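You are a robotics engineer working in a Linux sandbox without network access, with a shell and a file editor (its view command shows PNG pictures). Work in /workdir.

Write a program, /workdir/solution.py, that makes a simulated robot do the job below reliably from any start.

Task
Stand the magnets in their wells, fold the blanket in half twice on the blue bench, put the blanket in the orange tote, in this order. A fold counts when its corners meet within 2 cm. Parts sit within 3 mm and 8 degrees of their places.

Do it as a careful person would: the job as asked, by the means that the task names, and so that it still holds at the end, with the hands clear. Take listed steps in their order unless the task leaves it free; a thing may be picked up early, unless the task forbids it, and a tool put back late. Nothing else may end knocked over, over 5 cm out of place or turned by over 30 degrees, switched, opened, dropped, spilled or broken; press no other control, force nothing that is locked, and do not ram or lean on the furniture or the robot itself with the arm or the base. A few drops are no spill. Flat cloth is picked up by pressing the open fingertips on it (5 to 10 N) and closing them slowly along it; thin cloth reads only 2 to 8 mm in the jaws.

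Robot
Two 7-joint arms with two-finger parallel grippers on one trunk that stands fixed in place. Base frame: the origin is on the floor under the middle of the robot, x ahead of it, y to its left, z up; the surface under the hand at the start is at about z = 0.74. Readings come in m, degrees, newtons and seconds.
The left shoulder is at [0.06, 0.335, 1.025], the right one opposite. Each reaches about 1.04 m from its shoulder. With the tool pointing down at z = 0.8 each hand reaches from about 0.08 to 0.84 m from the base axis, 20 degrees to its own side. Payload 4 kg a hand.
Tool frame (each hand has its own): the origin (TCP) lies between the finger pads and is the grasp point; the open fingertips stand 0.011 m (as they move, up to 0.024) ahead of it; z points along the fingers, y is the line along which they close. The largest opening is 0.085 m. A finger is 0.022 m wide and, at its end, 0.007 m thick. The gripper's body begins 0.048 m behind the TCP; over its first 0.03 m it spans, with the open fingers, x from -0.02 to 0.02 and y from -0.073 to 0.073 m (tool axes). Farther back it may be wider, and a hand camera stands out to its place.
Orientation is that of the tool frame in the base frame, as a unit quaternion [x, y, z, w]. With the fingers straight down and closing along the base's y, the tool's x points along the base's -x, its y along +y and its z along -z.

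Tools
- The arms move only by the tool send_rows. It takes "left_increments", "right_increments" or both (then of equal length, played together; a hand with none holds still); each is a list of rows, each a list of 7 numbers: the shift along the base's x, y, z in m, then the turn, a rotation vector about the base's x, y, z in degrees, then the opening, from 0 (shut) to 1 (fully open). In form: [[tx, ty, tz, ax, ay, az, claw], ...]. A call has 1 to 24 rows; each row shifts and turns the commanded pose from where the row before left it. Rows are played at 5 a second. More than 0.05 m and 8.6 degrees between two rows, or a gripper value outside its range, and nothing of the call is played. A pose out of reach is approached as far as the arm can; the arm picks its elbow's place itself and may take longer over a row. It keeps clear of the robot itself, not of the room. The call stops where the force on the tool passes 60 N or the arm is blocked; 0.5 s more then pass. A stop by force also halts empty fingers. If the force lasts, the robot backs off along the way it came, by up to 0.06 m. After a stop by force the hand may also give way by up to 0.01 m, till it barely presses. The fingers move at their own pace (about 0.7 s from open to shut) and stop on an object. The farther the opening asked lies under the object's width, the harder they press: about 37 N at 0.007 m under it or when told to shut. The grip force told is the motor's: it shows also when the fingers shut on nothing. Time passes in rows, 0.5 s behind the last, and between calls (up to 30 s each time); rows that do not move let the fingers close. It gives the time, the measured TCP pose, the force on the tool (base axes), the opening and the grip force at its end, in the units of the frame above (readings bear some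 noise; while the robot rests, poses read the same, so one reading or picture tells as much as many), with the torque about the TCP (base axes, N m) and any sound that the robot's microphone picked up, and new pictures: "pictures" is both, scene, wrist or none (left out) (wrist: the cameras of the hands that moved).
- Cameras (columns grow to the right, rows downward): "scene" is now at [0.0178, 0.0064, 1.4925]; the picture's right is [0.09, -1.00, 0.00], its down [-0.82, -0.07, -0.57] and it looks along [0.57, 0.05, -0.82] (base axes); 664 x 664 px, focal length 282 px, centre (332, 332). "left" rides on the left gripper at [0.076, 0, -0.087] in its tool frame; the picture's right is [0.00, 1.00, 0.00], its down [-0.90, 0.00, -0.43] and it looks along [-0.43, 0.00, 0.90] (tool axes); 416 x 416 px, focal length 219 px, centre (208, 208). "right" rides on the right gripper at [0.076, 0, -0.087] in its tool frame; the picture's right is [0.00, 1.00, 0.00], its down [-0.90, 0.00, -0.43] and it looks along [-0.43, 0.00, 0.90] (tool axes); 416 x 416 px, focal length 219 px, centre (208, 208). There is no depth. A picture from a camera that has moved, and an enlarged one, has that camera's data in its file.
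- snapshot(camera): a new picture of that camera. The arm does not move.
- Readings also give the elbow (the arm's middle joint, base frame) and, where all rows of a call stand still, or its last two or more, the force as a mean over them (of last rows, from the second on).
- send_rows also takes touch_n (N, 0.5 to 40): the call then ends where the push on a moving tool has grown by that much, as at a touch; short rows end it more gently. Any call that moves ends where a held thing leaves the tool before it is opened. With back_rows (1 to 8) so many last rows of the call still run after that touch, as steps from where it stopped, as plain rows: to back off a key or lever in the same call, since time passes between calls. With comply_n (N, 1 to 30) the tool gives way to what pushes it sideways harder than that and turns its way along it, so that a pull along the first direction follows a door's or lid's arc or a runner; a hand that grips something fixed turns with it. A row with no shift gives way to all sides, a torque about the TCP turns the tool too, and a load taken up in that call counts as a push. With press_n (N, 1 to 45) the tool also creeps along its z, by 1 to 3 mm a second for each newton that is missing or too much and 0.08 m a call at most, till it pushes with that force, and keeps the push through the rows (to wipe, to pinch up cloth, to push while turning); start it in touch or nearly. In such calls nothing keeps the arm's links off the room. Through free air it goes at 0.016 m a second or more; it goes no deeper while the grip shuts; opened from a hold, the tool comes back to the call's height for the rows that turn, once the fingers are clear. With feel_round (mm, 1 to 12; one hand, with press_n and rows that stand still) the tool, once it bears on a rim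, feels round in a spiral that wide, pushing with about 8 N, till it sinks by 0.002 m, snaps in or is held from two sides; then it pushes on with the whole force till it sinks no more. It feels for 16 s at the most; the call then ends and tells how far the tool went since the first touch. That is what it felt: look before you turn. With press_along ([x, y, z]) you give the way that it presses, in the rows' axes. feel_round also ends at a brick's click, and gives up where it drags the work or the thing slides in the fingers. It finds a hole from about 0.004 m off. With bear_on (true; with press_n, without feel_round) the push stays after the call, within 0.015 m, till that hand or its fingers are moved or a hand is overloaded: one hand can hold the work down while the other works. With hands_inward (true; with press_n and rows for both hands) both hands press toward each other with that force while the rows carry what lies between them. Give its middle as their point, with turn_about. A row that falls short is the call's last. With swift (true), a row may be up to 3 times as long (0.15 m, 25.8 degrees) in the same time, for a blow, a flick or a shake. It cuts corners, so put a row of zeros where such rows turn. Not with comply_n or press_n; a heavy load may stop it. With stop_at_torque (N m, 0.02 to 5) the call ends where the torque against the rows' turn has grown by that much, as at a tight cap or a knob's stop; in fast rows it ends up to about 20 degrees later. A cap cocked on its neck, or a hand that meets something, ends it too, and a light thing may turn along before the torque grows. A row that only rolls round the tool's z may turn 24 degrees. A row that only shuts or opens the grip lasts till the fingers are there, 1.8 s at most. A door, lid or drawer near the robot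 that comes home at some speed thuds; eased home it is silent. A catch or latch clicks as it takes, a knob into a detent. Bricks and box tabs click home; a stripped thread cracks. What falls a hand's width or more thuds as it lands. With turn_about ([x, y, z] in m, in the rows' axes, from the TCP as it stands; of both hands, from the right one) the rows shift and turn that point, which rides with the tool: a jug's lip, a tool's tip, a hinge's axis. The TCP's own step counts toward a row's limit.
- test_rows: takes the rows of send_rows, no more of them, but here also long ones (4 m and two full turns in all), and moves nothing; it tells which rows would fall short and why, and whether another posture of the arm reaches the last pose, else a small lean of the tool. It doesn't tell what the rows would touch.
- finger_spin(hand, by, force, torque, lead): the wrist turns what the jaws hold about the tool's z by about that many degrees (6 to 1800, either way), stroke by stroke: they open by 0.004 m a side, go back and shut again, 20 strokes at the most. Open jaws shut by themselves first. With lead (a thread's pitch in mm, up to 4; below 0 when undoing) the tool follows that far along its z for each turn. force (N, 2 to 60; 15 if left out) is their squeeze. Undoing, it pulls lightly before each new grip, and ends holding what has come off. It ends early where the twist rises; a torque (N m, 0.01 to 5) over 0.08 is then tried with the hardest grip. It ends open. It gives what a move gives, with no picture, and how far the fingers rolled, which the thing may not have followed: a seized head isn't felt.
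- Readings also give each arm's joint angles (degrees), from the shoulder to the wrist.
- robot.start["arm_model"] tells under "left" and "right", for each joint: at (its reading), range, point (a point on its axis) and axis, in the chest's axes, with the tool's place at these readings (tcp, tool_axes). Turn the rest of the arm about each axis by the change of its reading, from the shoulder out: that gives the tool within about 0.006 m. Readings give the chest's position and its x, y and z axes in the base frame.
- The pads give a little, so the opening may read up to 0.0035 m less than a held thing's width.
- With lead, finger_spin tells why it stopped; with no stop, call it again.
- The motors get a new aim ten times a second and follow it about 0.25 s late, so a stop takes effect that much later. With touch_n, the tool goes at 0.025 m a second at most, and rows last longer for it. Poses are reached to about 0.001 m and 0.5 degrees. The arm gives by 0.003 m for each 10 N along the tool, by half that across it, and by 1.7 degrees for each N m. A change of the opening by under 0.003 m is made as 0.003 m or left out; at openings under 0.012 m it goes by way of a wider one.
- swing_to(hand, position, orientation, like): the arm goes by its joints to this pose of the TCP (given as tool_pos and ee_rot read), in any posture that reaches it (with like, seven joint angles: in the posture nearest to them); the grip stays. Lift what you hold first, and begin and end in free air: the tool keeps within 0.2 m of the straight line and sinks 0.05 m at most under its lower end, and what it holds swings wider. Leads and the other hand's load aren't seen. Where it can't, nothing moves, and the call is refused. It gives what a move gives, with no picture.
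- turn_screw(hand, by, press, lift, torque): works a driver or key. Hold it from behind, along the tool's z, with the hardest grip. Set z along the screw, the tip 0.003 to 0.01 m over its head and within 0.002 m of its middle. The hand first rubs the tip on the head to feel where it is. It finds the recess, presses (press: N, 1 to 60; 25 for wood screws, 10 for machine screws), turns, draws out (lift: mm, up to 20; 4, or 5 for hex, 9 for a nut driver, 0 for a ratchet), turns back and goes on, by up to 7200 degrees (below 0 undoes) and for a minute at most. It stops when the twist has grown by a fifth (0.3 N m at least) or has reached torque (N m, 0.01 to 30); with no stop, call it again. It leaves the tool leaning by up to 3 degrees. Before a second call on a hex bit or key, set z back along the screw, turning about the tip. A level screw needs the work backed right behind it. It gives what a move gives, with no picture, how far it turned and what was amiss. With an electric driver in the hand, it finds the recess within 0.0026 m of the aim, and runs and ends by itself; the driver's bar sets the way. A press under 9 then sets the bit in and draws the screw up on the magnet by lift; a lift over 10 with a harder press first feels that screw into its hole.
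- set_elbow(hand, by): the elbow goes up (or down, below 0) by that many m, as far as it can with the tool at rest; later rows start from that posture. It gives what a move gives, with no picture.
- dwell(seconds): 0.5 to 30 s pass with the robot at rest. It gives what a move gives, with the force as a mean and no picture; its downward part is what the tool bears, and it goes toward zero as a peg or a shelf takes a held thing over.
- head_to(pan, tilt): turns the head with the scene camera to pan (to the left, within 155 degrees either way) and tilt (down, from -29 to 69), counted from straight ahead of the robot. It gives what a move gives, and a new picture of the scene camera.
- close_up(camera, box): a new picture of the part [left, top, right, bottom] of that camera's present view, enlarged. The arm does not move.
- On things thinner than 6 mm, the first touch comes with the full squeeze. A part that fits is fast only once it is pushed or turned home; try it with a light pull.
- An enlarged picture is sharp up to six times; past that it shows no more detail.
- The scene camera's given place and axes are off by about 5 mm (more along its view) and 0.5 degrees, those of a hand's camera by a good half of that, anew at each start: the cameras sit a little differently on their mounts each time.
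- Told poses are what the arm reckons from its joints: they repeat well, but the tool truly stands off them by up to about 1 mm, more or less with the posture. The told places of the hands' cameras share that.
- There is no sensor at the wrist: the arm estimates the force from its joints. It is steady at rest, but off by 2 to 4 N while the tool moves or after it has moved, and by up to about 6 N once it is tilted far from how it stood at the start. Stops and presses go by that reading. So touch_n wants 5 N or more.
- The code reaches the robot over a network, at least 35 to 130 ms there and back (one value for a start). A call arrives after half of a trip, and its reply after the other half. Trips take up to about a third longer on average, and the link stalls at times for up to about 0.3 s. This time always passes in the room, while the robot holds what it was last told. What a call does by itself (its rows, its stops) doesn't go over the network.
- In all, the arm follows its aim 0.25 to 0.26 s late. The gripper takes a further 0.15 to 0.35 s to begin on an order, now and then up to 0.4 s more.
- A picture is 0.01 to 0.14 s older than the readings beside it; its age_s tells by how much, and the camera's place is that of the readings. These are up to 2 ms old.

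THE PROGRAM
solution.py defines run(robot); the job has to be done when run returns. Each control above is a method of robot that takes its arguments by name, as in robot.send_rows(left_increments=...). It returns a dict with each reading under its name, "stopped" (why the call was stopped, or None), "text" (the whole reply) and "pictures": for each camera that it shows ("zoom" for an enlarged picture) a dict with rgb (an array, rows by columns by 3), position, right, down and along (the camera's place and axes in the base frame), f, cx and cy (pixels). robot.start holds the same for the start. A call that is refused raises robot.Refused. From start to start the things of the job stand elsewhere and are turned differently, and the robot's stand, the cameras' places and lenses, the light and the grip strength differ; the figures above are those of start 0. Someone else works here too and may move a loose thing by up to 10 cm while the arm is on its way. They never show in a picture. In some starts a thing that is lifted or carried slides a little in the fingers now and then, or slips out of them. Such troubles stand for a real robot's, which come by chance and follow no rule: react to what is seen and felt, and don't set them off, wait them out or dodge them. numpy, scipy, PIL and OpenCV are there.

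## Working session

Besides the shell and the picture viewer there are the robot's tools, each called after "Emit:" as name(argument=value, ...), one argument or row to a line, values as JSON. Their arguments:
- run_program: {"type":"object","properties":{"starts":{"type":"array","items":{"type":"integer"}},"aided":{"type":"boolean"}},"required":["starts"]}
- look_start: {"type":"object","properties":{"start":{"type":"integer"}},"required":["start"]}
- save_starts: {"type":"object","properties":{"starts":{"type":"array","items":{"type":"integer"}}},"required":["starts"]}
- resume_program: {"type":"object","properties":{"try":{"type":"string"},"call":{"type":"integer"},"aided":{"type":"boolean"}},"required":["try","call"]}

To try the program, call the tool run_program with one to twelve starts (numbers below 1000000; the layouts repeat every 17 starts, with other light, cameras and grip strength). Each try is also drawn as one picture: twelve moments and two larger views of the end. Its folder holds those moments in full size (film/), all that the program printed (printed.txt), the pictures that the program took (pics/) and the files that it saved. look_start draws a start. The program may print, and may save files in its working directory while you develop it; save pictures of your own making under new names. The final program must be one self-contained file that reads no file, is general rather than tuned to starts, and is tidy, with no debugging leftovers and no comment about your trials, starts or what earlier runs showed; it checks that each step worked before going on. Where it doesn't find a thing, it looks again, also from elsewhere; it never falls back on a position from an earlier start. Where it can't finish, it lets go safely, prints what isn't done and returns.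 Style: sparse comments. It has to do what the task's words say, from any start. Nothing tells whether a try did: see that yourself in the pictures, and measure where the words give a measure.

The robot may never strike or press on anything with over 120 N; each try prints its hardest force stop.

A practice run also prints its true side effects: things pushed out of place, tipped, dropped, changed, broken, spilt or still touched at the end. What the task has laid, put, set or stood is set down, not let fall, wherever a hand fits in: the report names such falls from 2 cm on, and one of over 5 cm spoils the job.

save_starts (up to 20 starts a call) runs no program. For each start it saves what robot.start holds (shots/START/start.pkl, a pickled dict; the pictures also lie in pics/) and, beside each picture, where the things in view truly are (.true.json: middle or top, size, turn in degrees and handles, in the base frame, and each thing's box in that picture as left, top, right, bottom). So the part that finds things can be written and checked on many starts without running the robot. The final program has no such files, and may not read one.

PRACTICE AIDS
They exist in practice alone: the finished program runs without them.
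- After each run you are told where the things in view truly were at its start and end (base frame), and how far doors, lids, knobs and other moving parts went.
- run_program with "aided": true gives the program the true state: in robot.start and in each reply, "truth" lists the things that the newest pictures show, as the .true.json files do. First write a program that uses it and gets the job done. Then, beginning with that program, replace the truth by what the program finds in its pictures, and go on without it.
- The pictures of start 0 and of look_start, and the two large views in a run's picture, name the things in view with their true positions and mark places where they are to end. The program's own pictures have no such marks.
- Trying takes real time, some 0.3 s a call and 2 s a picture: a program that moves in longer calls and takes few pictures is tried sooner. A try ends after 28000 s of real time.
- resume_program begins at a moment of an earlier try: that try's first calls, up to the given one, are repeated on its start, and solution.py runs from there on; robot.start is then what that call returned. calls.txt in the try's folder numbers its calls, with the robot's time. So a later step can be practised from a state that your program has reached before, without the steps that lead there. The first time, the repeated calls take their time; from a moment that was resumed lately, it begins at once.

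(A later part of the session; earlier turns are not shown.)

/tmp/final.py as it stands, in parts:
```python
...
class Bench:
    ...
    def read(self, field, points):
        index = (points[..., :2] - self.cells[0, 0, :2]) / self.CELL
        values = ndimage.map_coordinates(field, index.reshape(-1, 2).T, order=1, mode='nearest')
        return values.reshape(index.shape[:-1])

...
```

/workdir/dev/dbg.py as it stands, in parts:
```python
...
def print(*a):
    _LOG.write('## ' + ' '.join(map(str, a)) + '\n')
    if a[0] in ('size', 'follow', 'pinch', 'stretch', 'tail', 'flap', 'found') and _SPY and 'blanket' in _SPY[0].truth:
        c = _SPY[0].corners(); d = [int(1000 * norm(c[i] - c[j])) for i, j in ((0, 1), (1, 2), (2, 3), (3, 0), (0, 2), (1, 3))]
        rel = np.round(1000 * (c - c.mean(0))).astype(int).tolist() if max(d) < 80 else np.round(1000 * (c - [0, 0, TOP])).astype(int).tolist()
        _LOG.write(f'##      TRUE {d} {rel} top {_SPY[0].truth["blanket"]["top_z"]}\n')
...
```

Emit:
run_program(
  starts=[113,114,115,116,117,118,119,120,121,123,124,126],
)

```text
start 113: the program ran to its end; ended at 1334 s after 485 calls; force stops 0; side effects: none; picture: runs/094_start113/film.png
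truly, at the start (base frame, m): magnet middle [0.475, -0.324, 0.757], turned 42.0 degrees; magnet middle [0.545, -0.34, 0.757], turned 63.0 degrees; magnet middle [0.603, -0.316, 0.757], turned -83.0 degrees; magnet middle [0.667, -0.337, 0.757], turned 45.0 degrees; magnet middle [0.775, -0.337, 0.757], turned -88.0 degrees; blanket middle [0.722, 0.208, 0.76], its own corners [[0.582, 0.277, 0.741], [0.662, 0.19, 0.741], [0.798, 0.24, 0.741], [0.706, 0.167, 0.742]], 23% lying open; blue bench top [0.725, 0.334, 0.74], turned 90.0 degrees; orange tote top [0.648, -0.165, 0.744], turned -90.0 degrees; feeder base middle [0.57, -0.76, 0.82], turned -90.0 degrees; small wire spool middle [0.55, -0.528, 0.769], turned -90.0 degrees; inlet guide middle [0.51, -0.953, 0.753], turned -90.0 degrees; tote middle [0.62, -0.165, 0.756], turned -90.0 degrees; outlet guide middle [0.51, -1.037, 0.753], turned -90.0 degrees; brake disc middle [0.66, -0.56, 0.745], turned -90.0 degrees
truly, at the end (base frame, m): magnet middle [0.474, -0.12, 0.761], turned 45.0 degrees; magnet middle [0.473, -0.251, 0.761], turned 63.0 degrees; magnet middle [0.474, -0.075, 0.761], turned -143.0 degrees; magnet middle [0.473, -0.207, 0.761], turned 45.0 degrees; magnet middle [0.475, -0.163, 0.761], turned -88.0 degrees; blanket middle [0.661, 0.193, 0.756], its own corners [[0.61, 0.007, 0.747], [0.621, 0.06, 0.76], [0.645, 0.336, 0.741], [0.682, 0.325, 0.741]], 25% lying open; blue bench top [0.725, 0.334, 0.74], turned 90.0 degrees; orange tote top [0.647, -0.164, 0.744], turned -90.0 degrees; fire grate middle [0.48, 0.6, 0.752], turned 0.0 degrees; flue top middle [0.6, 0.597, 0.75], turned -90.0 degrees; tote middle [0.62, -0.164, 0.756], turned -90.0 degrees; small wire spool middle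 [0.55, -0.528, 0.769], turned -90.0 degrees; firebrick liner middle [0.74, 0.574, 0.803], turned -90.0 degrees; firebrick liner middle [0.74, 0.626, 0.803], turned -90.0 degrees; spool washer middle [0.66, -0.485, 0.745], turned -90.0 degrees; burner foot plate middle [0.625, 0.775, 0.746], turned -90.0 degrees

start 114: the program ran to its end; ended at 1274 s after 503 calls; force stops 0; side effects: none; picture: runs/094_start114/film.png
truly, at the start (base frame, m): magnet middle [0.352, -0.437, 0.757], turned 57.0 degrees; magnet middle [0.507, -0.418, 0.757], turned -74.0 degrees; magnet middle [0.617, -0.434, 0.757], turned 1.0 degrees; magnet middle [0.558, -0.445, 0.757], turned -91.0 degrees; magnet middle [0.72, -0.419, 0.757], turned 174.0 degrees; blanket middle [0.614, 0.115, 0.763], its own corners [[0.463, 0.073, 0.741], [0.595, 0.068, 0.741], [0.648, 0.197, 0.744], [0.634, 0.077, 0.761]], 21% lying open; blue bench top [0.625, 0.234, 0.74], turned 90.0 degrees; orange tote top [0.548, -0.265, 0.744], turned -90.0 degrees; tote middle [0.52, -0.265, 0.756], turned -90.0 degrees; spool washer middle [0.56, -0.585, 0.745], turned -90.0 degrees; small wire spool middle [0.45, -0.628, 0.769], turned -90.0 degrees; brake disc middle [0.56, -0.66, 0.745], turned -90.0 degrees; brake spring middle [0.61, -0.725, 0.75], turned -90.0 degrees
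truly, at the end (base frame, m): magnet middle [0.375, -0.311, 0.761], turned 72.0 degrees; magnet middle [0.373, -0.223, 0.761], turned -75.0 degrees; magnet middle [0.374, -0.267, 0.761], turned 46.0 degrees; magnet middle [0.375, -0.355, 0.761], turned -76.0 degrees; magnet middle [0.373, -0.18, 0.761], turned -95.0 degrees; blanket middle [0.533, 0.125, 0.747], its own corners [[0.788, -0.006, 0.749], [0.689, 0.256, 0.748], [0.387, 0.292, 0.765], [0.384, -0.054, 0.741]], 73% lying open; blue bench top [0.625, 0.234, 0.74], turned 90.0 degrees; orange tote top [0.547, -0.266, 0.744], turned -90.0 degrees; firebrick liner middle [0.64, 0.526, 0.803], turned -90.0 degrees; firebrick liner middle [0.64, 0.474, 0.803], turned -90.0 degrees; flue top middle [0.5, 0.497, 0.75], turned -90.0 degrees; tote middle [0.519, -0.266, 0.756], turned -90.0 degrees; fire grate middle [0.38, 0.5, 0.752], turned 0.0 degrees; liner comb middle [0.64, 0.5, 0.752], turned -90.0 degrees; burner foot plate middle [0.525, 0.675, 0.746], turned -90.0 degrees; spool washer middle [0.56, -0.585, 0.745], turned -90.0 degrees

start 115: the program ran to its end; ended at 1259 s after 520 calls; force stops 0; side effects: none; picture: runs/094_start115/film.png
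truly, at the start (base frame, m): magnet middle [0.593, -0.337, 0.757], turned -62.0 degrees; magnet middle [0.446, -0.322, 0.757], turned 61.0 degrees; magnet middle [0.514, -0.332, 0.757], turned -58.0 degrees; magnet middle [0.847, -0.289, 0.757], turned -79.0 degrees; magnet middle [0.764, -0.321, 0.757], turned -75.0 degrees; blanket middle [0.657, 0.248, 0.761], its own corners [[0.514, 0.231, 0.741], [0.618, 0.191, 0.741], [0.706, 0.341, 0.741], [0.697, 0.222, 0.785]], 21% lying open; blue bench top [0.725, 0.334, 0.74], turned 90.0 degrees; orange tote top [0.648, -0.165, 0.744], turned -90.0 degrees; tote middle [0.62, -0.165, 0.756], turned -90.0 degrees; small wire spool middle [0.55, -0.528, 0.769], turned -90.0 degrees; spool washer middle [0.66, -0.485, 0.745], turned -90.0 degrees; brake disc middle [0.66, -0.56, 0.745], turned -90.0 degrees
truly, at the end (base frame, m): magnet middle [0.473, -0.208, 0.761], turned -61.0 degrees; magnet middle [0.473, -0.252, 0.761], turned 85.0 degrees; magnet middle [0.473, -0.163, 0.761], turned -58.0 degrees; magnet middle [0.474, -0.12, 0.761], turned 12.0 degrees; magnet middle [0.474, -0.076, 0.761], turned -76.0 degrees; blanket middle [0.681, 0.187, 0.744], its own corners [[0.898, 0.039, 0.741], [0.897, 0.343, 0.741], [0.453, 0.366, 0.741], [0.452, 0.01, 0.741]], 87% lying open; blue bench top [0.725, 0.334, 0.74], turned 90.0 degrees; orange tote top [0.647, -0.164, 0.744], turned -90.0 degrees; fire grate middle [0.48, 0.6, 0.752], turned 0.0 degrees; flue top middle [0.6, 0.597, 0.75], turned -90.0 degrees; small wire spool middle [0.55, -0.528, 0.769], turned -90.0 degrees; tote middle [0.619, -0.164, 0.756], turned -90.0 degrees; firebrick liner middle [0.74, 0.574, 0.803], turned -90.0 degrees; firebrick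 liner middle [0.74, 0.626, 0.803], turned -90.0 degrees; spool washer middle [0.66, -0.485, 0.745], turned -90.0 degrees; burner foot plate middle [0.625, 0.775, 0.746], turned -90.0 degrees

start 116: the program ran to its end; ended at 1244 s after 504 calls; force stops 0; side effects: none; picture: runs/094_start116/film.png
truly, at the start (base frame, m): magnet middle [0.446, -0.398, 0.757], turned -44.0 degrees; magnet middle [0.526, -0.384, 0.757], turned -37.0 degrees; magnet middle [0.61, -0.38, 0.757], turned -103.0 degrees; magnet middle [0.666, -0.382, 0.757], turned -92.0 degrees; magnet middle [0.776, -0.392, 0.757], turned -81.0 degrees; blanket middle [0.66, 0.293, 0.762], its own corners [[0.518, 0.248, 0.741], [0.635, 0.244, 0.741], [0.69, 0.373, 0.743], [0.679, 0.256, 0.757]], 22% lying open; orange tote top [0.648, -0.215, 0.744], turned -90.0 degrees; tote middle [0.62, -0.215, 0.756], turned -90.0 degrees; small wire spool middle [0.55, -0.578, 0.769], turned -90.0 degrees; spool washer middle [0.66, -0.535, 0.745], turned -90.0 degrees; brake disc middle [0.66, -0.61, 0.745], turned -90.0 degrees
truly, at the end (base frame, m): magnet middle [0.474, -0.259, 0.761], turned -27.0 degrees; magnet middle [0.474, -0.17, 0.761], turned -38.0 degrees; magnet middle [0.474, -0.302, 0.761], turned -94.0 degrees; magnet middle [0.475, -0.126, 0.761], turned -93.0 degrees; magnet middle [0.474, -0.214, 0.761], turned -81.0 degrees; blanket middle [0.67, 0.178, 0.755], its own corners [[0.661, 0.057, 0.742], [0.652, 0.368, 0.741], [0.654, 0.377, 0.741], [0.619, 0.098, 0.741]], 28% lying open; blue bench top [0.725, 0.284, 0.74], turned 90.0 degrees; orange tote top [0.648, -0.214, 0.744], turned -90.0 degrees; fire grate middle [0.48, 0.55, 0.752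], turned 0.0 degrees; flue top middle [0.6, 0.547, 0.75], turned -90.0 degrees; tote middle [0.62, -0.214, 0.756], turned -90.0 degrees; firebrick liner middle [0.74, 0.576, 0.803], turned -90.0 degrees; firebrick liner middle [0.74, 0.524, 0.803], turned -90.0 degrees; small wire spool middle [0.55, -0.578, 0.769], turned -90.0 degrees; burner foot plate middle [0.625, 0.725, 0.746], turned -90.0 degrees; spool washer middle [0.66, -0.535, 0.745], turned -90.0 degrees

start 117: the program ran to its end; ended at 1262 s after 485 calls; force stops 0; side effects: none; picture: runs/094_start117/film.png
truly, at the start (base frame, m): magnet middle [0.505, -0.431, 0.757], turned -141.0 degrees; magnet middle [0.909, -0.353, 0.757], turned -84.0 degrees; magnet middle [0.585, -0.427, 0.757], turned -69.0 degrees; magnet middle [0.679, -0.433, 0.757], turned -93.0 degrees; magnet middle [0.749, -0.461, 0.757], turned -172.0 degrees; blanket middle [0.625, 0.162, 0.761], its own corners [[0.487, 0.107, 0.741], [0.625, 0.114, 0.741], [0.644, 0.267, 0.752], [0.639, 0.113, 0.741]], 22% lying open; blue bench top [0.725, 0.234, 0.74], turned 90.0 degrees; orange tote top [0.647, -0.265, 0.744], turned -90.0 degrees; small wire spool middle [0.55, -0.628, 0.769], turned -90.0 degrees; spool washer middle [0.66, -0.585, 0.745], turned -90.0 degrees; brake disc middle [0.66, -0.66, 0.745], turned -90.0 degrees; feeder base middle [0.57, -0.86, 0.82], turned -90.0 degrees; wing nut middle [0.71, -0.795, 0.75], turned -90.0 degrees; tote middle [0.62, -0.265, 0.756], turned -90.0 degrees
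truly, at the end (base frame, m): magnet middle [0.472, -0.219, 0.761], turned -126.0 degrees; magnet middle [0.471, -0.351, 0.761], turned -174.0 degrees; magnet middle [0.473, -0.175, 0.761], turned -55.0 degrees; magnet middle [0.472, -0.263, 0.761], turned -78.0 degrees; magnet middle [0.473, -0.307, 0.761], turned -157.0 degrees; blanket middle [0.607, 0.16, 0.746], its own corners [[0.514, 0.284, 0.745], [0.582, 0.262, 0.757], [0.526, 0.056, 0.741], [0.512, 0.278, 0.741]], 27% lying open; blue bench top [0.725, 0.234, 0.74], turned 90.0 degrees; orange tote top [0.646, -0.264, 0.744], turned -90.0 degrees; fire grate middle [0.48, 0.5, 0.752], turned 0.0 degrees; tote middle [0.618, -0.264, 0.756], turned -90.0 degrees; flue top middle [0.6, 0.497, 0.75], turned -90.0 degrees; firebrick liner middle [0.74, 0.526, 0.803], turned -90.0 degrees; firebrick liner middle [0.74, 0.474, 0.803], turned -90.0 degrees; burner foot plate middle [0.625, 0.675, 0.746], turned -90.0 degrees; liner comb middle [0.74, 0.5, 0.752], turned -90.0 degrees; small wire spool middle [0.55, -0.628, 0.769], turned -90.0 degrees

start 118: the program ran to its end; ended at 1240 s after 471 calls; force stops 0; side effects: none; picture: runs/094_start118/film.png
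truly, at the start (base frame, m): magnet middle [0.413, -0.438, 0.757], turned 119.0 degrees; magnet middle [0.351, -0.423, 0.757], turned 10.0 degrees; magnet middle [0.474, -0.419, 0.757], turned -83.0 degrees; magnet middle [0.608, -0.43, 0.757], turned 2.0 degrees; magnet middle [0.792, -0.368, 0.757], turned -143.0 degrees; blanket middle [0.621, 0.12, 0.76], its own corners [[0.466, 0.145, 0.741], [0.594, 0.082, 0.741], [0.685, 0.194, 0.741], [0.687, 0.049, 0.741]], 21% lying open; blue bench top [0.625, 0.234, 0.74], turned 90.0 degrees; orange tote top [0.547, -0.265, 0.744], turned -90.0 degrees; tote middle [0.52, -0.265, 0.756], turned -90.0 degrees; spool washer middle [0.56, -0.585, 0.745], turned -90.0 degrees; small wire spool middle [0.45, -0.628, 0.769], turned -90.0 degrees; brake disc middle [0.56, -0.66, 0.745], turned -90.0 degrees
truly, at the end (base frame, m): magnet middle [0.373, -0.308, 0.761], turned 134.0 degrees; magnet middle [0.374, -0.22, 0.761], turned 26.0 degrees; magnet middle [0.373, -0.176, 0.761], turned -83.0 degrees; magnet middle [0.374, -0.264, 0.761], turned -13.0 degrees; magnet middle [0.372, -0.352, 0.761], turned 127.0 degrees; blanket middle [0.572, 0.082, 0.746], its own corners [[0.384, 0.237, 0.741], [0.405, -0.081, 0.741], [0.804, -0.09, 0.741], [0.795, 0.262, 0.746]], 80% lying open; blue bench top [0.625, 0.234, 0.74], turned 90.0 degrees; orange tote top [0.547, -0.264, 0.744], turned -90.0 degrees; firebrick liner middle [0.64, 0.526, 0.803], turned -90.0 degrees; firebrick liner middle [0.64, 0.474, 0.803], turned -90.0 degrees; flue top middle [0.5, 0.497, 0.75], turned -90.0 degrees; tote middle [0.519, -0.264, 0.756], turned -90.0 degrees; liner comb middle [0.64, 0.5, 0.752], turned -90.0 degrees; fire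 grate middle [0.38, 0.5, 0.752], turned 0.0 degrees; burner foot plate middle [0.525, 0.675, 0.746], turned -90.0 degrees; window plate middle [0.6, 0.806, 0.801], turned 0.0 degrees

start 119: the program ran to its end; ended at 497 s after 204 calls; force stops 0; side effects: none; picture: runs/094_start119/film.png
truly, at the start (base frame, m): magnet middle [0.465, -0.28, 0.757], turned -68.0 degrees; magnet middle [0.524, -0.27, 0.757], turned -90.0 degrees; magnet middle [0.585, -0.275, 0.757], turned -85.0 degrees; magnet middle [0.642, -0.289, 0.757], turned -78.0 degrees; magnet middle [0.853, -0.202, 0.757], turned 141.0 degrees; blanket middle [0.613, 0.373, 0.76], its own corners [[0.459, 0.328, 0.741], [0.58, 0.3, 0.741], [0.656, 0.43, 0.741], [0.667, 0.32, 0.741]], 25% lying open; orange tote top [0.647, -0.115, 0.744], turned -90.0 degrees; tote middle [0.62, -0.115, 0.756], turned -90.0 degrees; small wire spool middle [0.55, -0.478, 0.769], turned -90.0 degrees; spool washer middle [0.66, -0.435, 0.745], turned -90.0 degrees
truly, at the end (base frame, m): magnet middle [0.473, -0.115, 0.761], turned -68.0 degrees; magnet middle [0.473, -0.028, 0.761], turned -105.0 degrees; magnet middle [0.473, -0.071, 0.761], turned -85.0 degrees; magnet middle [0.473, -0.203, 0.761], turned -78.0 degrees; magnet middle [0.472, -0.159, 0.761], turned -144.0 degrees; blanket middle [0.655, -0.106, 0.748], its own corners [[0.546, -0.022, 0.76], [0.539, -0.025, 0.745], [0.54, -0.02, 0.751], [0.546, -0.018, 0.759]], 26% lying open; blue bench top [0.725, 0.384, 0.74], turned 90.0 degrees; orange tote top [0.646, -0.115, 0.744], turned -90.0 degrees; fire grate middle [0.48, 0.65, 0.752], turned 0.0 degrees; small wire spool middle [0.55, -0.478, 0.769],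 turned -90.0 degrees; flue top middle [0.6, 0.647, 0.75], turned -90.0 degrees; spool washer middle [0.66, -0.435, 0.745], turned -90.0 degrees; tote middle [0.619, -0.115, 0.756], turned -90.0 degrees; firebrick liner middle [0.74, 0.624, 0.803], turned -90.0 degrees; firebrick liner middle [0.74, 0.676, 0.803], turned -90.0 degrees; brake disc middle [0.66, -0.51, 0.745], turned -90.0 degrees

start 120: the program ran to its end; ended at 1048 s after 420 calls; force stops 0; side effects: none; picture: runs/094_start120/film.png
truly, at the start (base frame, m): magnet middle [0.575, -0.422, 0.757], turned 58.0 degrees; magnet middle [0.352, -0.42, 0.757], turned 84.0 degrees; magnet middle [0.464, -0.437, 0.757], turned -59.0 degrees; magnet middle [0.646, -0.451, 0.757], turned -143.0 degrees; magnet middle [0.78, -0.303, 0.757], turned -150.0 degrees; blanket middle [0.621, 0.149, 0.76], its own corners [[0.463, 0.176, 0.741], [0.582, 0.106, 0.741], [0.682, 0.225, 0.746], [0.626, 0.102, 0.741]], 23% lying open; blue bench top [0.625, 0.234, 0.74], turned 90.0 degrees; orange tote top [0.548, -0.265, 0.744], turned -90.0 degrees; spool washer middle [0.56, -0.585, 0.745], turned -90.0 degrees; tote middle [0.52, -0.265, 0.756], turned -90.0 degrees; small wire spool middle [0.45, -0.628, 0.769], turned -90.0 degrees; brake disc middle [0.56, -0.66, 0.745], turned -90.0 degrees; brake spring middle [0.61, -0.725, 0.75], turned -90.0 degrees
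truly, at the end (base frame, m): magnet middle [0.374, -0.218, 0.761], turned 73.0 degrees; magnet middle [0.376, -0.174, 0.761], turned 99.0 degrees; magnet middle [0.375, -0.262, 0.761], turned -44.0 degrees; magnet middle [0.375, -0.306, 0.761], turned -68.0 degrees; magnet middle [0.374, -0.35, 0.761], turned 120.0 degrees; blanket middle [0.558, -0.25, 0.748], its own corners [[0.447, -0.162, 0.75], [0.451, -0.162, 0.746], [0.45, -0.163, 0.745], [0.444, -0.171, 0.751]], 26% lying open; blue bench top [0.625, 0.234, 0.74], turned 90.0 degrees; orange tote top [0.547, -0.263, 0.744], turned -90.0 degrees; firebrick liner middle [0.64, 0.526, 0.803], turned -90.0 degrees; firebrick liner middle [0.64, 0.474, 0.803], turned -90.0 degrees; flue top middle [0.5, 0.497, 0.75], turned -90.0 degrees; tote middle [0.52, -0.263, 0.756], turned -90.0 degrees; fire grate middle [0.38, 0.5, 0.752], turned 0.0 degrees; liner comb middle [0.64, 0.5, 0.752], turned -90.0 degrees; burner foot plate middle [0.525, 0.675, 0.746], turned -90.0 degrees; window plate middle [0.6, 0.806, 0.801], turned 0.0 degrees

start 121: the program ran to its end; ended at 1278 s after 488 calls; force stops 0; side effects: none; picture: runs/094_start121/film.png
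truly, at the start (base frame, m): magnet middle [0.494, -0.23, 0.757], turned -92.0 degrees; magnet middle [0.55, -0.253, 0.757], turned 2.0 degrees; magnet middle [0.622, -0.236, 0.757], turned -80.0 degrees; magnet middle [0.886, -0.148, 0.757], turned -121.0 degrees; magnet middle [0.778, -0.253, 0.757], turned -119.0 degrees; blanket middle [0.64, 0.321, 0.765], its own corners [[0.501, 0.353, 0.741], [0.606, 0.287, 0.741], [0.72, 0.382, 0.741], [0.679, 0.27, 0.756]], 19% lying open; blue bench top [0.725, 0.434, 0.74], turned 90.0 degrees; orange tote top [0.648, -0.065, 0.744], turned -90.0 degrees; small wire spool middle [0.55, -0.428, 0.769], turned -90.0 degrees; tote middle [0.62, -0.065, 0.756], turned -90.0 degrees; spool washer middle [0.66, -0.385, 0.745], turned -90.0 degrees; brake disc middle [0.66, -0.46, 0.745], turned -90.0 degrees; brake spring middle [0.71, -0.525, 0.75], turned -90.0 degrees
truly, at the end (base frame, m): magnet middle [0.475, 0.026, 0.761], turned -108.0 degrees; magnet middle [0.473, -0.106, 0.761], turned -13.0 degrees; magnet middle [0.475, -0.018, 0.761], turned -99.0 degrees; magnet middle [0.475, -0.15, 0.761], turned -46.0 degrees; magnet middle [0.474, -0.062, 0.761], turned -119.0 degrees; blanket middle [0.574, 0.333, 0.744], its own corners [[0.469, 0.488, 0.748], [0.506, 0.202, 0.742], [0.473, 0.158, 0.741], [0.475, 0.502, 0.748]], 47% lying open; blue bench top [0.725, 0.434, 0.74], turned 90.0 degrees; orange tote top [0.647, -0.063, 0.744], turned -90.0 degrees; fire grate middle [0.48, 0.7, 0.752], turned 0.0 degrees; small wire spool middle [0.55, -0.428, 0.769], turned -90.0 degrees; spool washer middle [0.66, -0.385, 0.745], turned -90.0 degrees; flue top middle [0.6, 0.697, 0.75], turned -90.0 degrees;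 brake disc middle [0.66, -0.46, 0.745], turned -90.0 degrees; tote middle [0.62, -0.063, 0.756], turned -90.0 degrees; firebrick liner middle [0.74, 0.674, 0.803], turned -90.0 degrees; firebrick liner middle [0.74, 0.726, 0.803], turned -90.0 degrees

start 123: the program ran to its end; ended at 1273 s after 471 calls; force stops 0; side effects: none; picture: runs/094_start123/film.png
truly, at the start (base frame, m): magnet middle [0.118, -0.632, 0.757], turned -135.0 degrees; magnet middle [0.089, -0.683, 0.757], turned 15.0 degrees; magnet middle [0.174, -0.711, 0.757], turned -128.0 degrees; magnet middle [0.056, -0.618, 0.757], turned 143.0 degrees; magnet middle [0.293, -0.823, 0.757], turned 54.0 degrees; blanket middle [0.622, -0.399, 0.764], its own corners [[0.52, -0.291, 0.741], [0.562, -0.413, 0.741], [0.712, -0.373, 0.751], [0.617, -0.429, 0.775]], 20% lying open; blue bench top [0.749, -0.347, 0.74], turned 45.0 degrees; orange tote top [0.341, -0.645, 0.744], turned -135.0 degrees; small wire spool middle [0.015, -0.833, 0.769], turned -135.0 degrees; spool washer middle [0.124, -0.88, 0.745], turned -135.0 degrees; tote middle [0.322, -0.626, 0.756], turned -135.0 degrees; brake disc middle [0.071, -0.933, 0.745], turned -135.0 degrees
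truly, at the end (base frame, m): magnet middle [0.282, -0.461, 0.761], turned -60.0 degrees; magnet middle [0.157, -0.585, 0.761], turned 60.0 degrees; magnet middle [0.219, -0.523, 0.761], turned -100.0 degrees; magnet middle [0.188, -0.554, 0.761], turned -172.0 degrees; magnet middle [0.251, -0.492, 0.761], turned 128.0 degrees; blanket middle [0.571, -0.439, 0.751], its own corners [[0.54, -0.445, 0.741], [0.655, -0.587, 0.745], [0.376, -0.333, 0.741], [0.638, -0.183, 0.742]], 40% lying open; blue bench top [0.749, -0.347, 0.74], turned 45.0 degrees; orange tote top [0.341, -0.645, 0.744], turned -135.0 degrees; tote middle [0.322, -0.625, 0.756], turned -135.0 degrees

start 124: the program ran to its end; ended at 1345 s after 506 calls; force stops 0; side effects: none; picture: runs/094_start124/film.png
truly, at the start (base frame, m): magnet middle [0.425, -0.43, 0.757], turned -90.0 degrees; magnet middle [0.477, -0.434, 0.757], turned -71.0 degrees; magnet middle [0.639, -0.44, 0.757], turned 102.0 degrees; magnet middle [0.377, -0.431, 0.757], turned 89.0 degrees; magnet middle [0.888, -0.39, 0.757], turned -118.0 degrees; blanket middle [0.578, 0.116, 0.764], its own corners [[0.439, 0.112, 0.741], [0.537, 0.081, 0.741], [0.62, 0.202, 0.741], [0.702, 0.179, 0.768]], 20% lying open; blue bench top [0.675, 0.234, 0.74], turned 90.0 degrees; orange tote top [0.597, -0.265, 0.744], turned -90.0 degrees; tote middle [0.57, -0.265, 0.756], turned -90.0 degrees; small wire spool middle [0.5, -0.628, 0.769], turned -90.0 degrees; spool washer middle [0.61, -0.585, 0.745], turned -90.0 degrees; brake disc middle [0.61, -0.66, 0.745], turned -90.0 degrees
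truly, at the end (base frame, m): magnet middle [0.424, -0.173, 0.761], turned -106.0 degrees; magnet middle [0.424, -0.261, 0.761], turned -57.0 degrees; magnet middle [0.424, -0.306, 0.761], turned 147.0 degrees; magnet middle [0.424, -0.218, 0.761], turned 104.0 degrees; magnet middle [0.424, -0.35, 0.761], turned 152.0 degrees; blanket middle [0.703, 0.165, 0.745], its own corners [[0.82, 0.305, 0.751], [0.799, -0.035, 0.743], [0.443, 0.052, 0.746], [0.543, 0.385, 0.746]], 77% lying open; blue bench top [0.675, 0.234, 0.74], turned 90.0 degrees; orange tote top [0.597, -0.263, 0.744], turned -90.0 degrees; firebrick liner middle [0.69, 0.526, 0.803], turned -90.0 degrees; firebrick liner middle [0.69, 0.474, 0.803], turned -90.0 degrees; fire grate middle [0.43, 0.5, 0.752], turned 0.0 degrees; flue top middle [0.55, 0.497, 0.75], turned -90.0 degrees; tote middle [0.569, -0.263, 0.756], turned -90.0 degrees; burner foot plate middle [0.575, 0.675, 0.746], turned -90.0 degrees; liner comb middle [0.69, 0.5, 0.752], turned -90.0 degrees; spool washer middle [0.61, -0.585, 0.745], turned -90.0 degrees

start 126: the program ran to its end; ended at 1383 s after 542 calls; force stops 0; side effects: none; picture: runs/094_start126/film.png
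truly, at the start (base frame, m): magnet middle [0.383, -0.619, 0.757], turned -81.0 degrees; magnet middle [0.45, -0.63, 0.757], turned -93.0 degrees; magnet middle [0.521, -0.64, 0.757], turned -110.0 degrees; magnet middle [0.626, -0.649, 0.757], turned 128.0 degrees; magnet middle [0.79, -0.635, 0.757], turned 82.0 degrees; blanket middle [0.647, -0.032, 0.764], its own corners [[0.502, -0.005, 0.741], [0.597, -0.083, 0.741], [0.716, 0.001, 0.743], [0.658, -0.046, 0.776]], 22% lying open; orange tote top [0.548, -0.465, 0.744], turned -90.0 degrees; tote middle [0.52, -0.465, 0.756], turned -90.0 degrees; fire grate middle [0.38, 0.3, 0.752], turned 0.0 degrees; small wire spool middle [0.45, -0.828, 0.769], turned -90.0 degrees; flue top middle [0.5, 0.297, 0.75], turned -90.0 degrees; firebrick liner middle [0.64, 0.274, 0.803], turned -90.0 degrees; spool washer middle [0.56, -0.785, 0.745], turned -90.0 degrees
truly, at the end (base frame, m): magnet middle [0.375, -0.376, 0.761], turned -21.0 degrees; magnet middle [0.375, -0.42, 0.761], turned -63.0 degrees; magnet middle [0.374, -0.464, 0.761], turned -94.0 degrees; magnet middle [0.375, -0.508, 0.761], turned 68.0 degrees; magnet middle [0.374, -0.552, 0.761], turned 60.0 degrees; blanket middle [0.556, 0.08, 0.748], its own corners [[0.447, 0.177, 0.745], [0.628, 0.165, 0.75], [0.456, 0.196, 0.75], [0.446, 0.171, 0.748]], 24% lying open; blue bench top [0.625, 0.034, 0.74], turned 90.0 degrees; orange tote top [0.547, -0.464, 0.744], turned -90.0 degrees; firebrick liner middle [0.64, 0.326, 0.803], turned -90.0 degrees; firebrick liner middle [0.64, 0.274, 0.803], turned -90.0 degrees; tote middle [0.52, -0.464, 0.756], turned -90.0 degrees; flue top middle [0.5, 0.297, 0.75], turned -90.0 degrees; liner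 comb middle [0.64, 0.3, 0.752], turned -90.0 degrees; burner foot plate middle [0.525, 0.475, 0.746], turned -90.0 degrees; window plate middle [0.6, 0.606, 0.801], turned 0.0 degrees; fire grate middle [0.38, 0.3, 0.752], turned 0.0 degrees
```

```bash
cd /workdir && cp solution.py dev/solution_094.py && cp /tmp/final.py solution.py && python3 -m py_compile solution.py; for s in 113 114 115 116 117 118 119 120 121 123 124 126; do echo "== $s"; grep -E '^## (STAGE|SETBACK|found stagger|Not done)' runs/094_start$s/log.txt | sed -E 's/^## //; s/<run_path>.Setback: //; s/STAGE //; s/found stagger //; s/ \[\[\[.*//; s/SETBACK /!/' | tr '\n' ';'; echo; done
```

```text
== 113
magnets 173.7;rough 322.7;spread 359.3;spread 401.3;spread 440.6;spread 478.0;flat 482.9;half 513.7;!a hand did not get to its place 543.1;!a hand did not get to its place 546.4;rough 656.8;spread 693.2;!the arms would meet 697.6;!the arms would meet 703.5;spread 742.8;spread 781.6;rough 880.1;spread 923.8;flat 928.1;half 963.6;quarter 1017.8;far 37.9 near 37.1 hidden -0.0;!the corners do not meet 1036.2;!could not get hold of an edge 1317.0;Not done: the folds and the blanket in the tote; could not lay the blanket flat.;
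== 114
magnets 146.2;rough 282.1;spread 328.2;flat 331.8;half 361.8;quarter 414.0;far 49.0 near 50.8 hidden -52.7;!the corners do not meet 425.5;!the blanket slipped out 507.9;!the blanket slipped out 579.6;!the blanket slipped out 651.6;!the blanket slipped out 721.9;rough 804.8;spread 845.0;spread 880.7;spread 919.4;spread 955.7;spread 992.0;flat 995.8;half 1026.0;quarter 1077.0;far 15.0 near 23.3 hidden 6.4;!the corners do not meet 1090.6;!the blanket slipped out 1173.9;rough 1259.7;Not done: the folds and the blanket in the tote; could not lay the blanket flat.;
== 115
magnets 162.0;rough 262.3;spread 300.2;flat 304.1;half 333.4;!a hand did not get to its place 362.5;!lost sight of the loose corners 398.2;!the blanket does not lie as it should 411.9;rough 508.8;spread 546.7;spread 581.7;flat 585.8;half 613.5;quarter 670.3;far 46.1 near 39.3 hidden -6.0;!the corners do not meet 681.6;rough 774.6;spread 809.3;spread 846.3;spread 880.5;spread 922.8;spread 964.2;flat 968.4;half 1006.7;!scoop 1037.2;!lost sight of the loose corners 1043.7;!scoop 1083.7;!scoop 1102.1;!lost sight of the loose corners 1107.6;!the blanket does not lie as it should 1121.0;rough 1214.1;spread 1251.2;Not done: the folds and the blanket in the tote; could not lay the blanket flat.;
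== 116
magnets 166.4;!the blanket slipped out 261.6;rough 343.7;rough 445.4;spread 488.1;flat 492.7;half 522.3;quarter 574.4;far 19.0 near 17.9 hidden -5.9;far 28.5 near 24.4 hidden 13.6;!the corners do not meet 630.8;!the blanket slipped out 713.7;!the blanket slipped out 789.0;rough 958.4;spread 995.7;spread 1036.9;flat 1041.1;half 1070.7;!scoop 1109.7;!scoop 1128.1;!lost sight of the loose corners 1133.5;!the blanket does not lie as it should 1148.3;!could not pick up the blanket 1161.0;!could not get hold of an edge 1228.7;Not done: the folds and the blanket in the tote; could not lay the blanket flat.;
== 117
magnets 157.1;!the blanket slipped out 242.8;rough 328.7;spread 365.7;spread 401.2;spread 448.8;spread 485.7;spread 530.3;flat 534.5;half 565.2;quarter 625.0;far 14.7 near 18.1 hidden -7.7;far 10.5 near 44.4 hidden 3.1;!the corners do not meet 702.3;!the blanket slipped out 823.3;!the blanket slipped out 972.6;rough 1057.9;spread 1106.3;spread 1144.1;flat 1156.6;half 1186.3;quarter 1244.3;!the blanket does not lie as it should 1257.7;Not done: the folds and the blanket in the tote; the blanket does not lie as it should.;
== 118
magnets 152.9;rough 282.6;rough 458.9;spread 500.1;spread 536.6;spread 572.4;spread 610.1;spread 647.8;!the blanket slipped out 733.5;rough 813.2;spread 857.5;spread 893.9;spread 929.0;spread 966.1;flat 970.8;half 1009.4;quarter 1059.3;!the blanket does not lie as it should 1066.9;rough 1159.7;spread 1195.4;spread 1232.3;Not done: the folds and the blanket in the tote; could not lay the blanket flat.;
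== 119
magnets 146.4;rough 260.7;spread 296.9;spread 346.5;flat 351.3;half 381.7;quarter 435.7;far 2.5 near 17.3 hidden 17.0;far 7.5 near 8.4 hidden 18.2;done 492.1;
== 120
magnets 154.5;rough 250.4;spread 289.9;flat 293.6;half 323.8;quarter 375.5;far 17.4 near 12.3 hidden -2.0;far 16.0 near 25.8 hidden 5.0;!the corners do not meet 436.4;rough 706.9;spread 748.4;spread 787.2;!could not pinch the crease 806.2;spread 850.9;spread 891.7;flat 896.6;half 929.0;quarter 981.0;far 17.1 near 8.5 hidden -8.1;far 6.3 near 13.0 hidden 8.1;done 1042.8;
== 121
magnets 157.0;rough 255.2;spread 291.8;spread 329.4;spread 361.5;spread 398.5;spread 439.5;flat 443.4;half 474.1;quarter 531.2;far 41.4 near 67.7 hidden -90.6;!the corners do not meet 553.7;rough 646.7;spread 683.9;spread 722.9;spread 755.7;spread 794.7;flat 798.6;half 829.0;quarter 893.6;far 43.9 near 45.6 hidden -11.3;!the corners do not meet 905.5;rough 1108.0;spread 1155.9;flat 1160.1;half 1196.0;!scoop 1228.9;!a hand did not get to its place 1251.8;!could not pick up the blanket 1268.1;Not done: the folds and the blanket in the tote; could not lay the blanket flat.;
== 123
magnets 149.7;!could not lay the blanket down 244.9;rough 334.1;!could not pinch the crease 357.9;!could not lay the blanket down 529.3;!a hand did not get to its place 741.2;!a hand did not get to its place 742.0;!a hand did not get to its place 742.7;!could not get hold of an edge 742.7;rough 904.0;spread 944.7;spread 987.8;spread 1026.3;spread 1076.2;flat 1081.2;half 1112.8;!the arms would meet 1157.5;rough 1265.9;Not done: the folds and the blanket in the tote; could not lay the blanket flat.;
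== 124
magnets 153.3;rough 253.4;spread 288.7;flat 292.4;half 321.4;quarter 375.9;far 19.2 near 21.4 hidden -13.2;!the corners do not meet 393.4;!could not pick up the blanket 408.4;rough 556.8;spread 602.6;spread 642.4;flat 646.5;half 676.6;quarter 739.6;far 19.8 near 46.1 hidden -18.8;!the corners do not meet 754.4;rough 890.8;spread 927.5;spread 968.9;spread 1003.6;spread 1041.1;spread 1074.4;!the blanket slipped out 1158.0;rough 1330.3;Not done: the folds and the blanket in the tote; could not lay the blanket flat.;
== 126
magnets 211.9;rough 383.6;spread 436.3;spread 471.6;spread 503.6;spread 539.1;flat 543.3;half 578.3;quarter 637.2;far 19.7 near 6.7 hidden -4.8;far 5.8 near 8.1 hidden 21.1;!the corners do not meet 713.0;rough 810.2;spread 840.0;spread 879.7;spread 926.1;spread 971.8;spread 1020.0;rough 1221.9;spread 1271.7;flat 1276.4;half 1312.9;quarter 1365.1;!the blanket does not lie as it should 1378.1;Not done: the folds and the blanket in the tote; the blanket does not lie as it should.;
```

```bash
cd /workdir && python3 - <<'EOF'
import glob,re,collections,numpy as np
for run in ('093','094'):
    slips=collections.Counter(); res=[]; spr=collections.Counter()
    for d in sorted(glob.glob(f'runs/{run}_*')):
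        L=open(d+'/log.txt').read().splitlines(); last=''; cur=None; n=0
        for l in L:
            if l.startswith('['): last=l.split()[2]
            if l.startswith('## SETBACK') and 'slipped' in l: slips['<'.join(last.split('<')[:2])]+=1
            if l.startswith('## STAGE spread'): spr['spread']+=1
            if l.startswith('## STAGE flat'): spr['flat']+=1
            if l.startswith('## STAGE rough'): spr['rough']+=1
            if l.startswith('## STAGE half'): cur=[d[14:],[]]
            m=re.match(r'## found \[[^\]]*\] (-?[\d.e-]+) (-?[\d.e-]+)$',l)
            if cur and m and len(cur[1])<2: cur[1].append((round(1000*float(m[1])),round(1000*float(m[2]))))
            if cur and (l.startswith('## SETBACK') or 'stagger' in l):
                res.append((*cur,re.sub(r' \[\[\[.*|## |<run_path>.Setback: |found stagger |SETBACK ','',l)[:40], last[:30] if 'place' in l else '')); cur=None
    print(run,dict(slips),dict(spr))
    for r in sorted(res,key=lambda r:r[1]): print('  ',*r)
EOF
```

```text
093 {'stretch<holds_edge': 1} {'rough': 22, 'flat': 11, 'spread': 27}
   107 [(-9, -4)] far 17.6 near 17.2 hidden -2.2 
   102 [(2, -11)] far 8.1 near 9.6 hidden 9.6 
   112 [(2, -10)] far 6.5 near 17.6 hidden 8.5 
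   101 [(5, -18)] far 18.7 near 5.5 hidden 10.8 
   109 [(9, -19)] far 21.8 near 16.1 hidden -5.7 
   104 [(10, -17)] far 32.6 near 13.9 hidden 14.8 
   110 [(14, -15)] did not get both corners 372.4 
   111 [(18, -15)] far 20.7 near 22.1 hidden 3.1 
   105 [(19, -9)] far 23.6 near 17.2 hidden -10.3 
   103 [(22, -19)] did not get both corners 412.3 
   103 [(25, -18)] did not get both corners 693.3 
094 {'stretch<holds_edge': 10, 'stretch<holds_diagonal': 2, 'follow<take_flap': 1} {'rough': 35, 'spread': 83, 'flat': 23}
   120 [(-6, -7)] far 17.4 near 12.3 hidden -2.0 
   118 [(-5, -10)] the blanket does not lie as it should 10 
   124 [(-5, -7)] far 19.2 near 21.4 hidden -13.2 
   120 [(-4, -6)] far 17.1 near 8.5 hidden -8.1 
   117 [(2, -16)] far 14.7 near 18.1 hidden -7.7 
   114 [(2, -11)] far 15.0 near 23.3 hidden 6.4 
   116 [(3, -12)] far 19.0 near 17.9 hidden -5.9 
   113 [(6, -14), (7, -13)] a hand did not get to its place 543.1 scoop_side<take_side<fold_agai
   119 [(7, -14), (7, -14)] far 2.5 near 17.3 hidden 17.0 
   124 [(7, -9), (11, -10)] far 19.8 near 46.1 hidden -18.8 
   117 [(9, -21), (12, -21)] the blanket does not lie as it should 12 
   115 [(10, -17), (20, -18)] a hand did not get to its place 362.5 scoop_side<take_side<fold_agai
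   126 [(11, -17), (13, -17)] far 19.7 near 6.7 hidden -4.8 
   121 [(16, -22), (26, -23)] scoop 1228.9 
   115 [(16, -18), (29, -18)] scoop 1037.2 
   114 [(18, -21), (34, -22)] far 49.0 near 50.8 hidden -52.7 
   116 [(18, -20), (30, -21)] scoop 1109.7 
   121 [(21, -25), (36, -29)] far 43.9 near 45.6 hidden -11.3 
   126 [(21, -18), (33, -21)] the blanket does not lie as it should 13 
   115 [(21, -14), (42, -17)] far 46.1 near 39.3 hidden -6.0 
   113 [(21, -4), (40, -8)] far 37.9 near 37.1 hidden -0.0 
   121 [(23, -21), (40, -24)] far 41.4 near 67.7 hidden -90.6 
   123 [(25, -20), (43, -24)] the arms would meet 1157.5 
```

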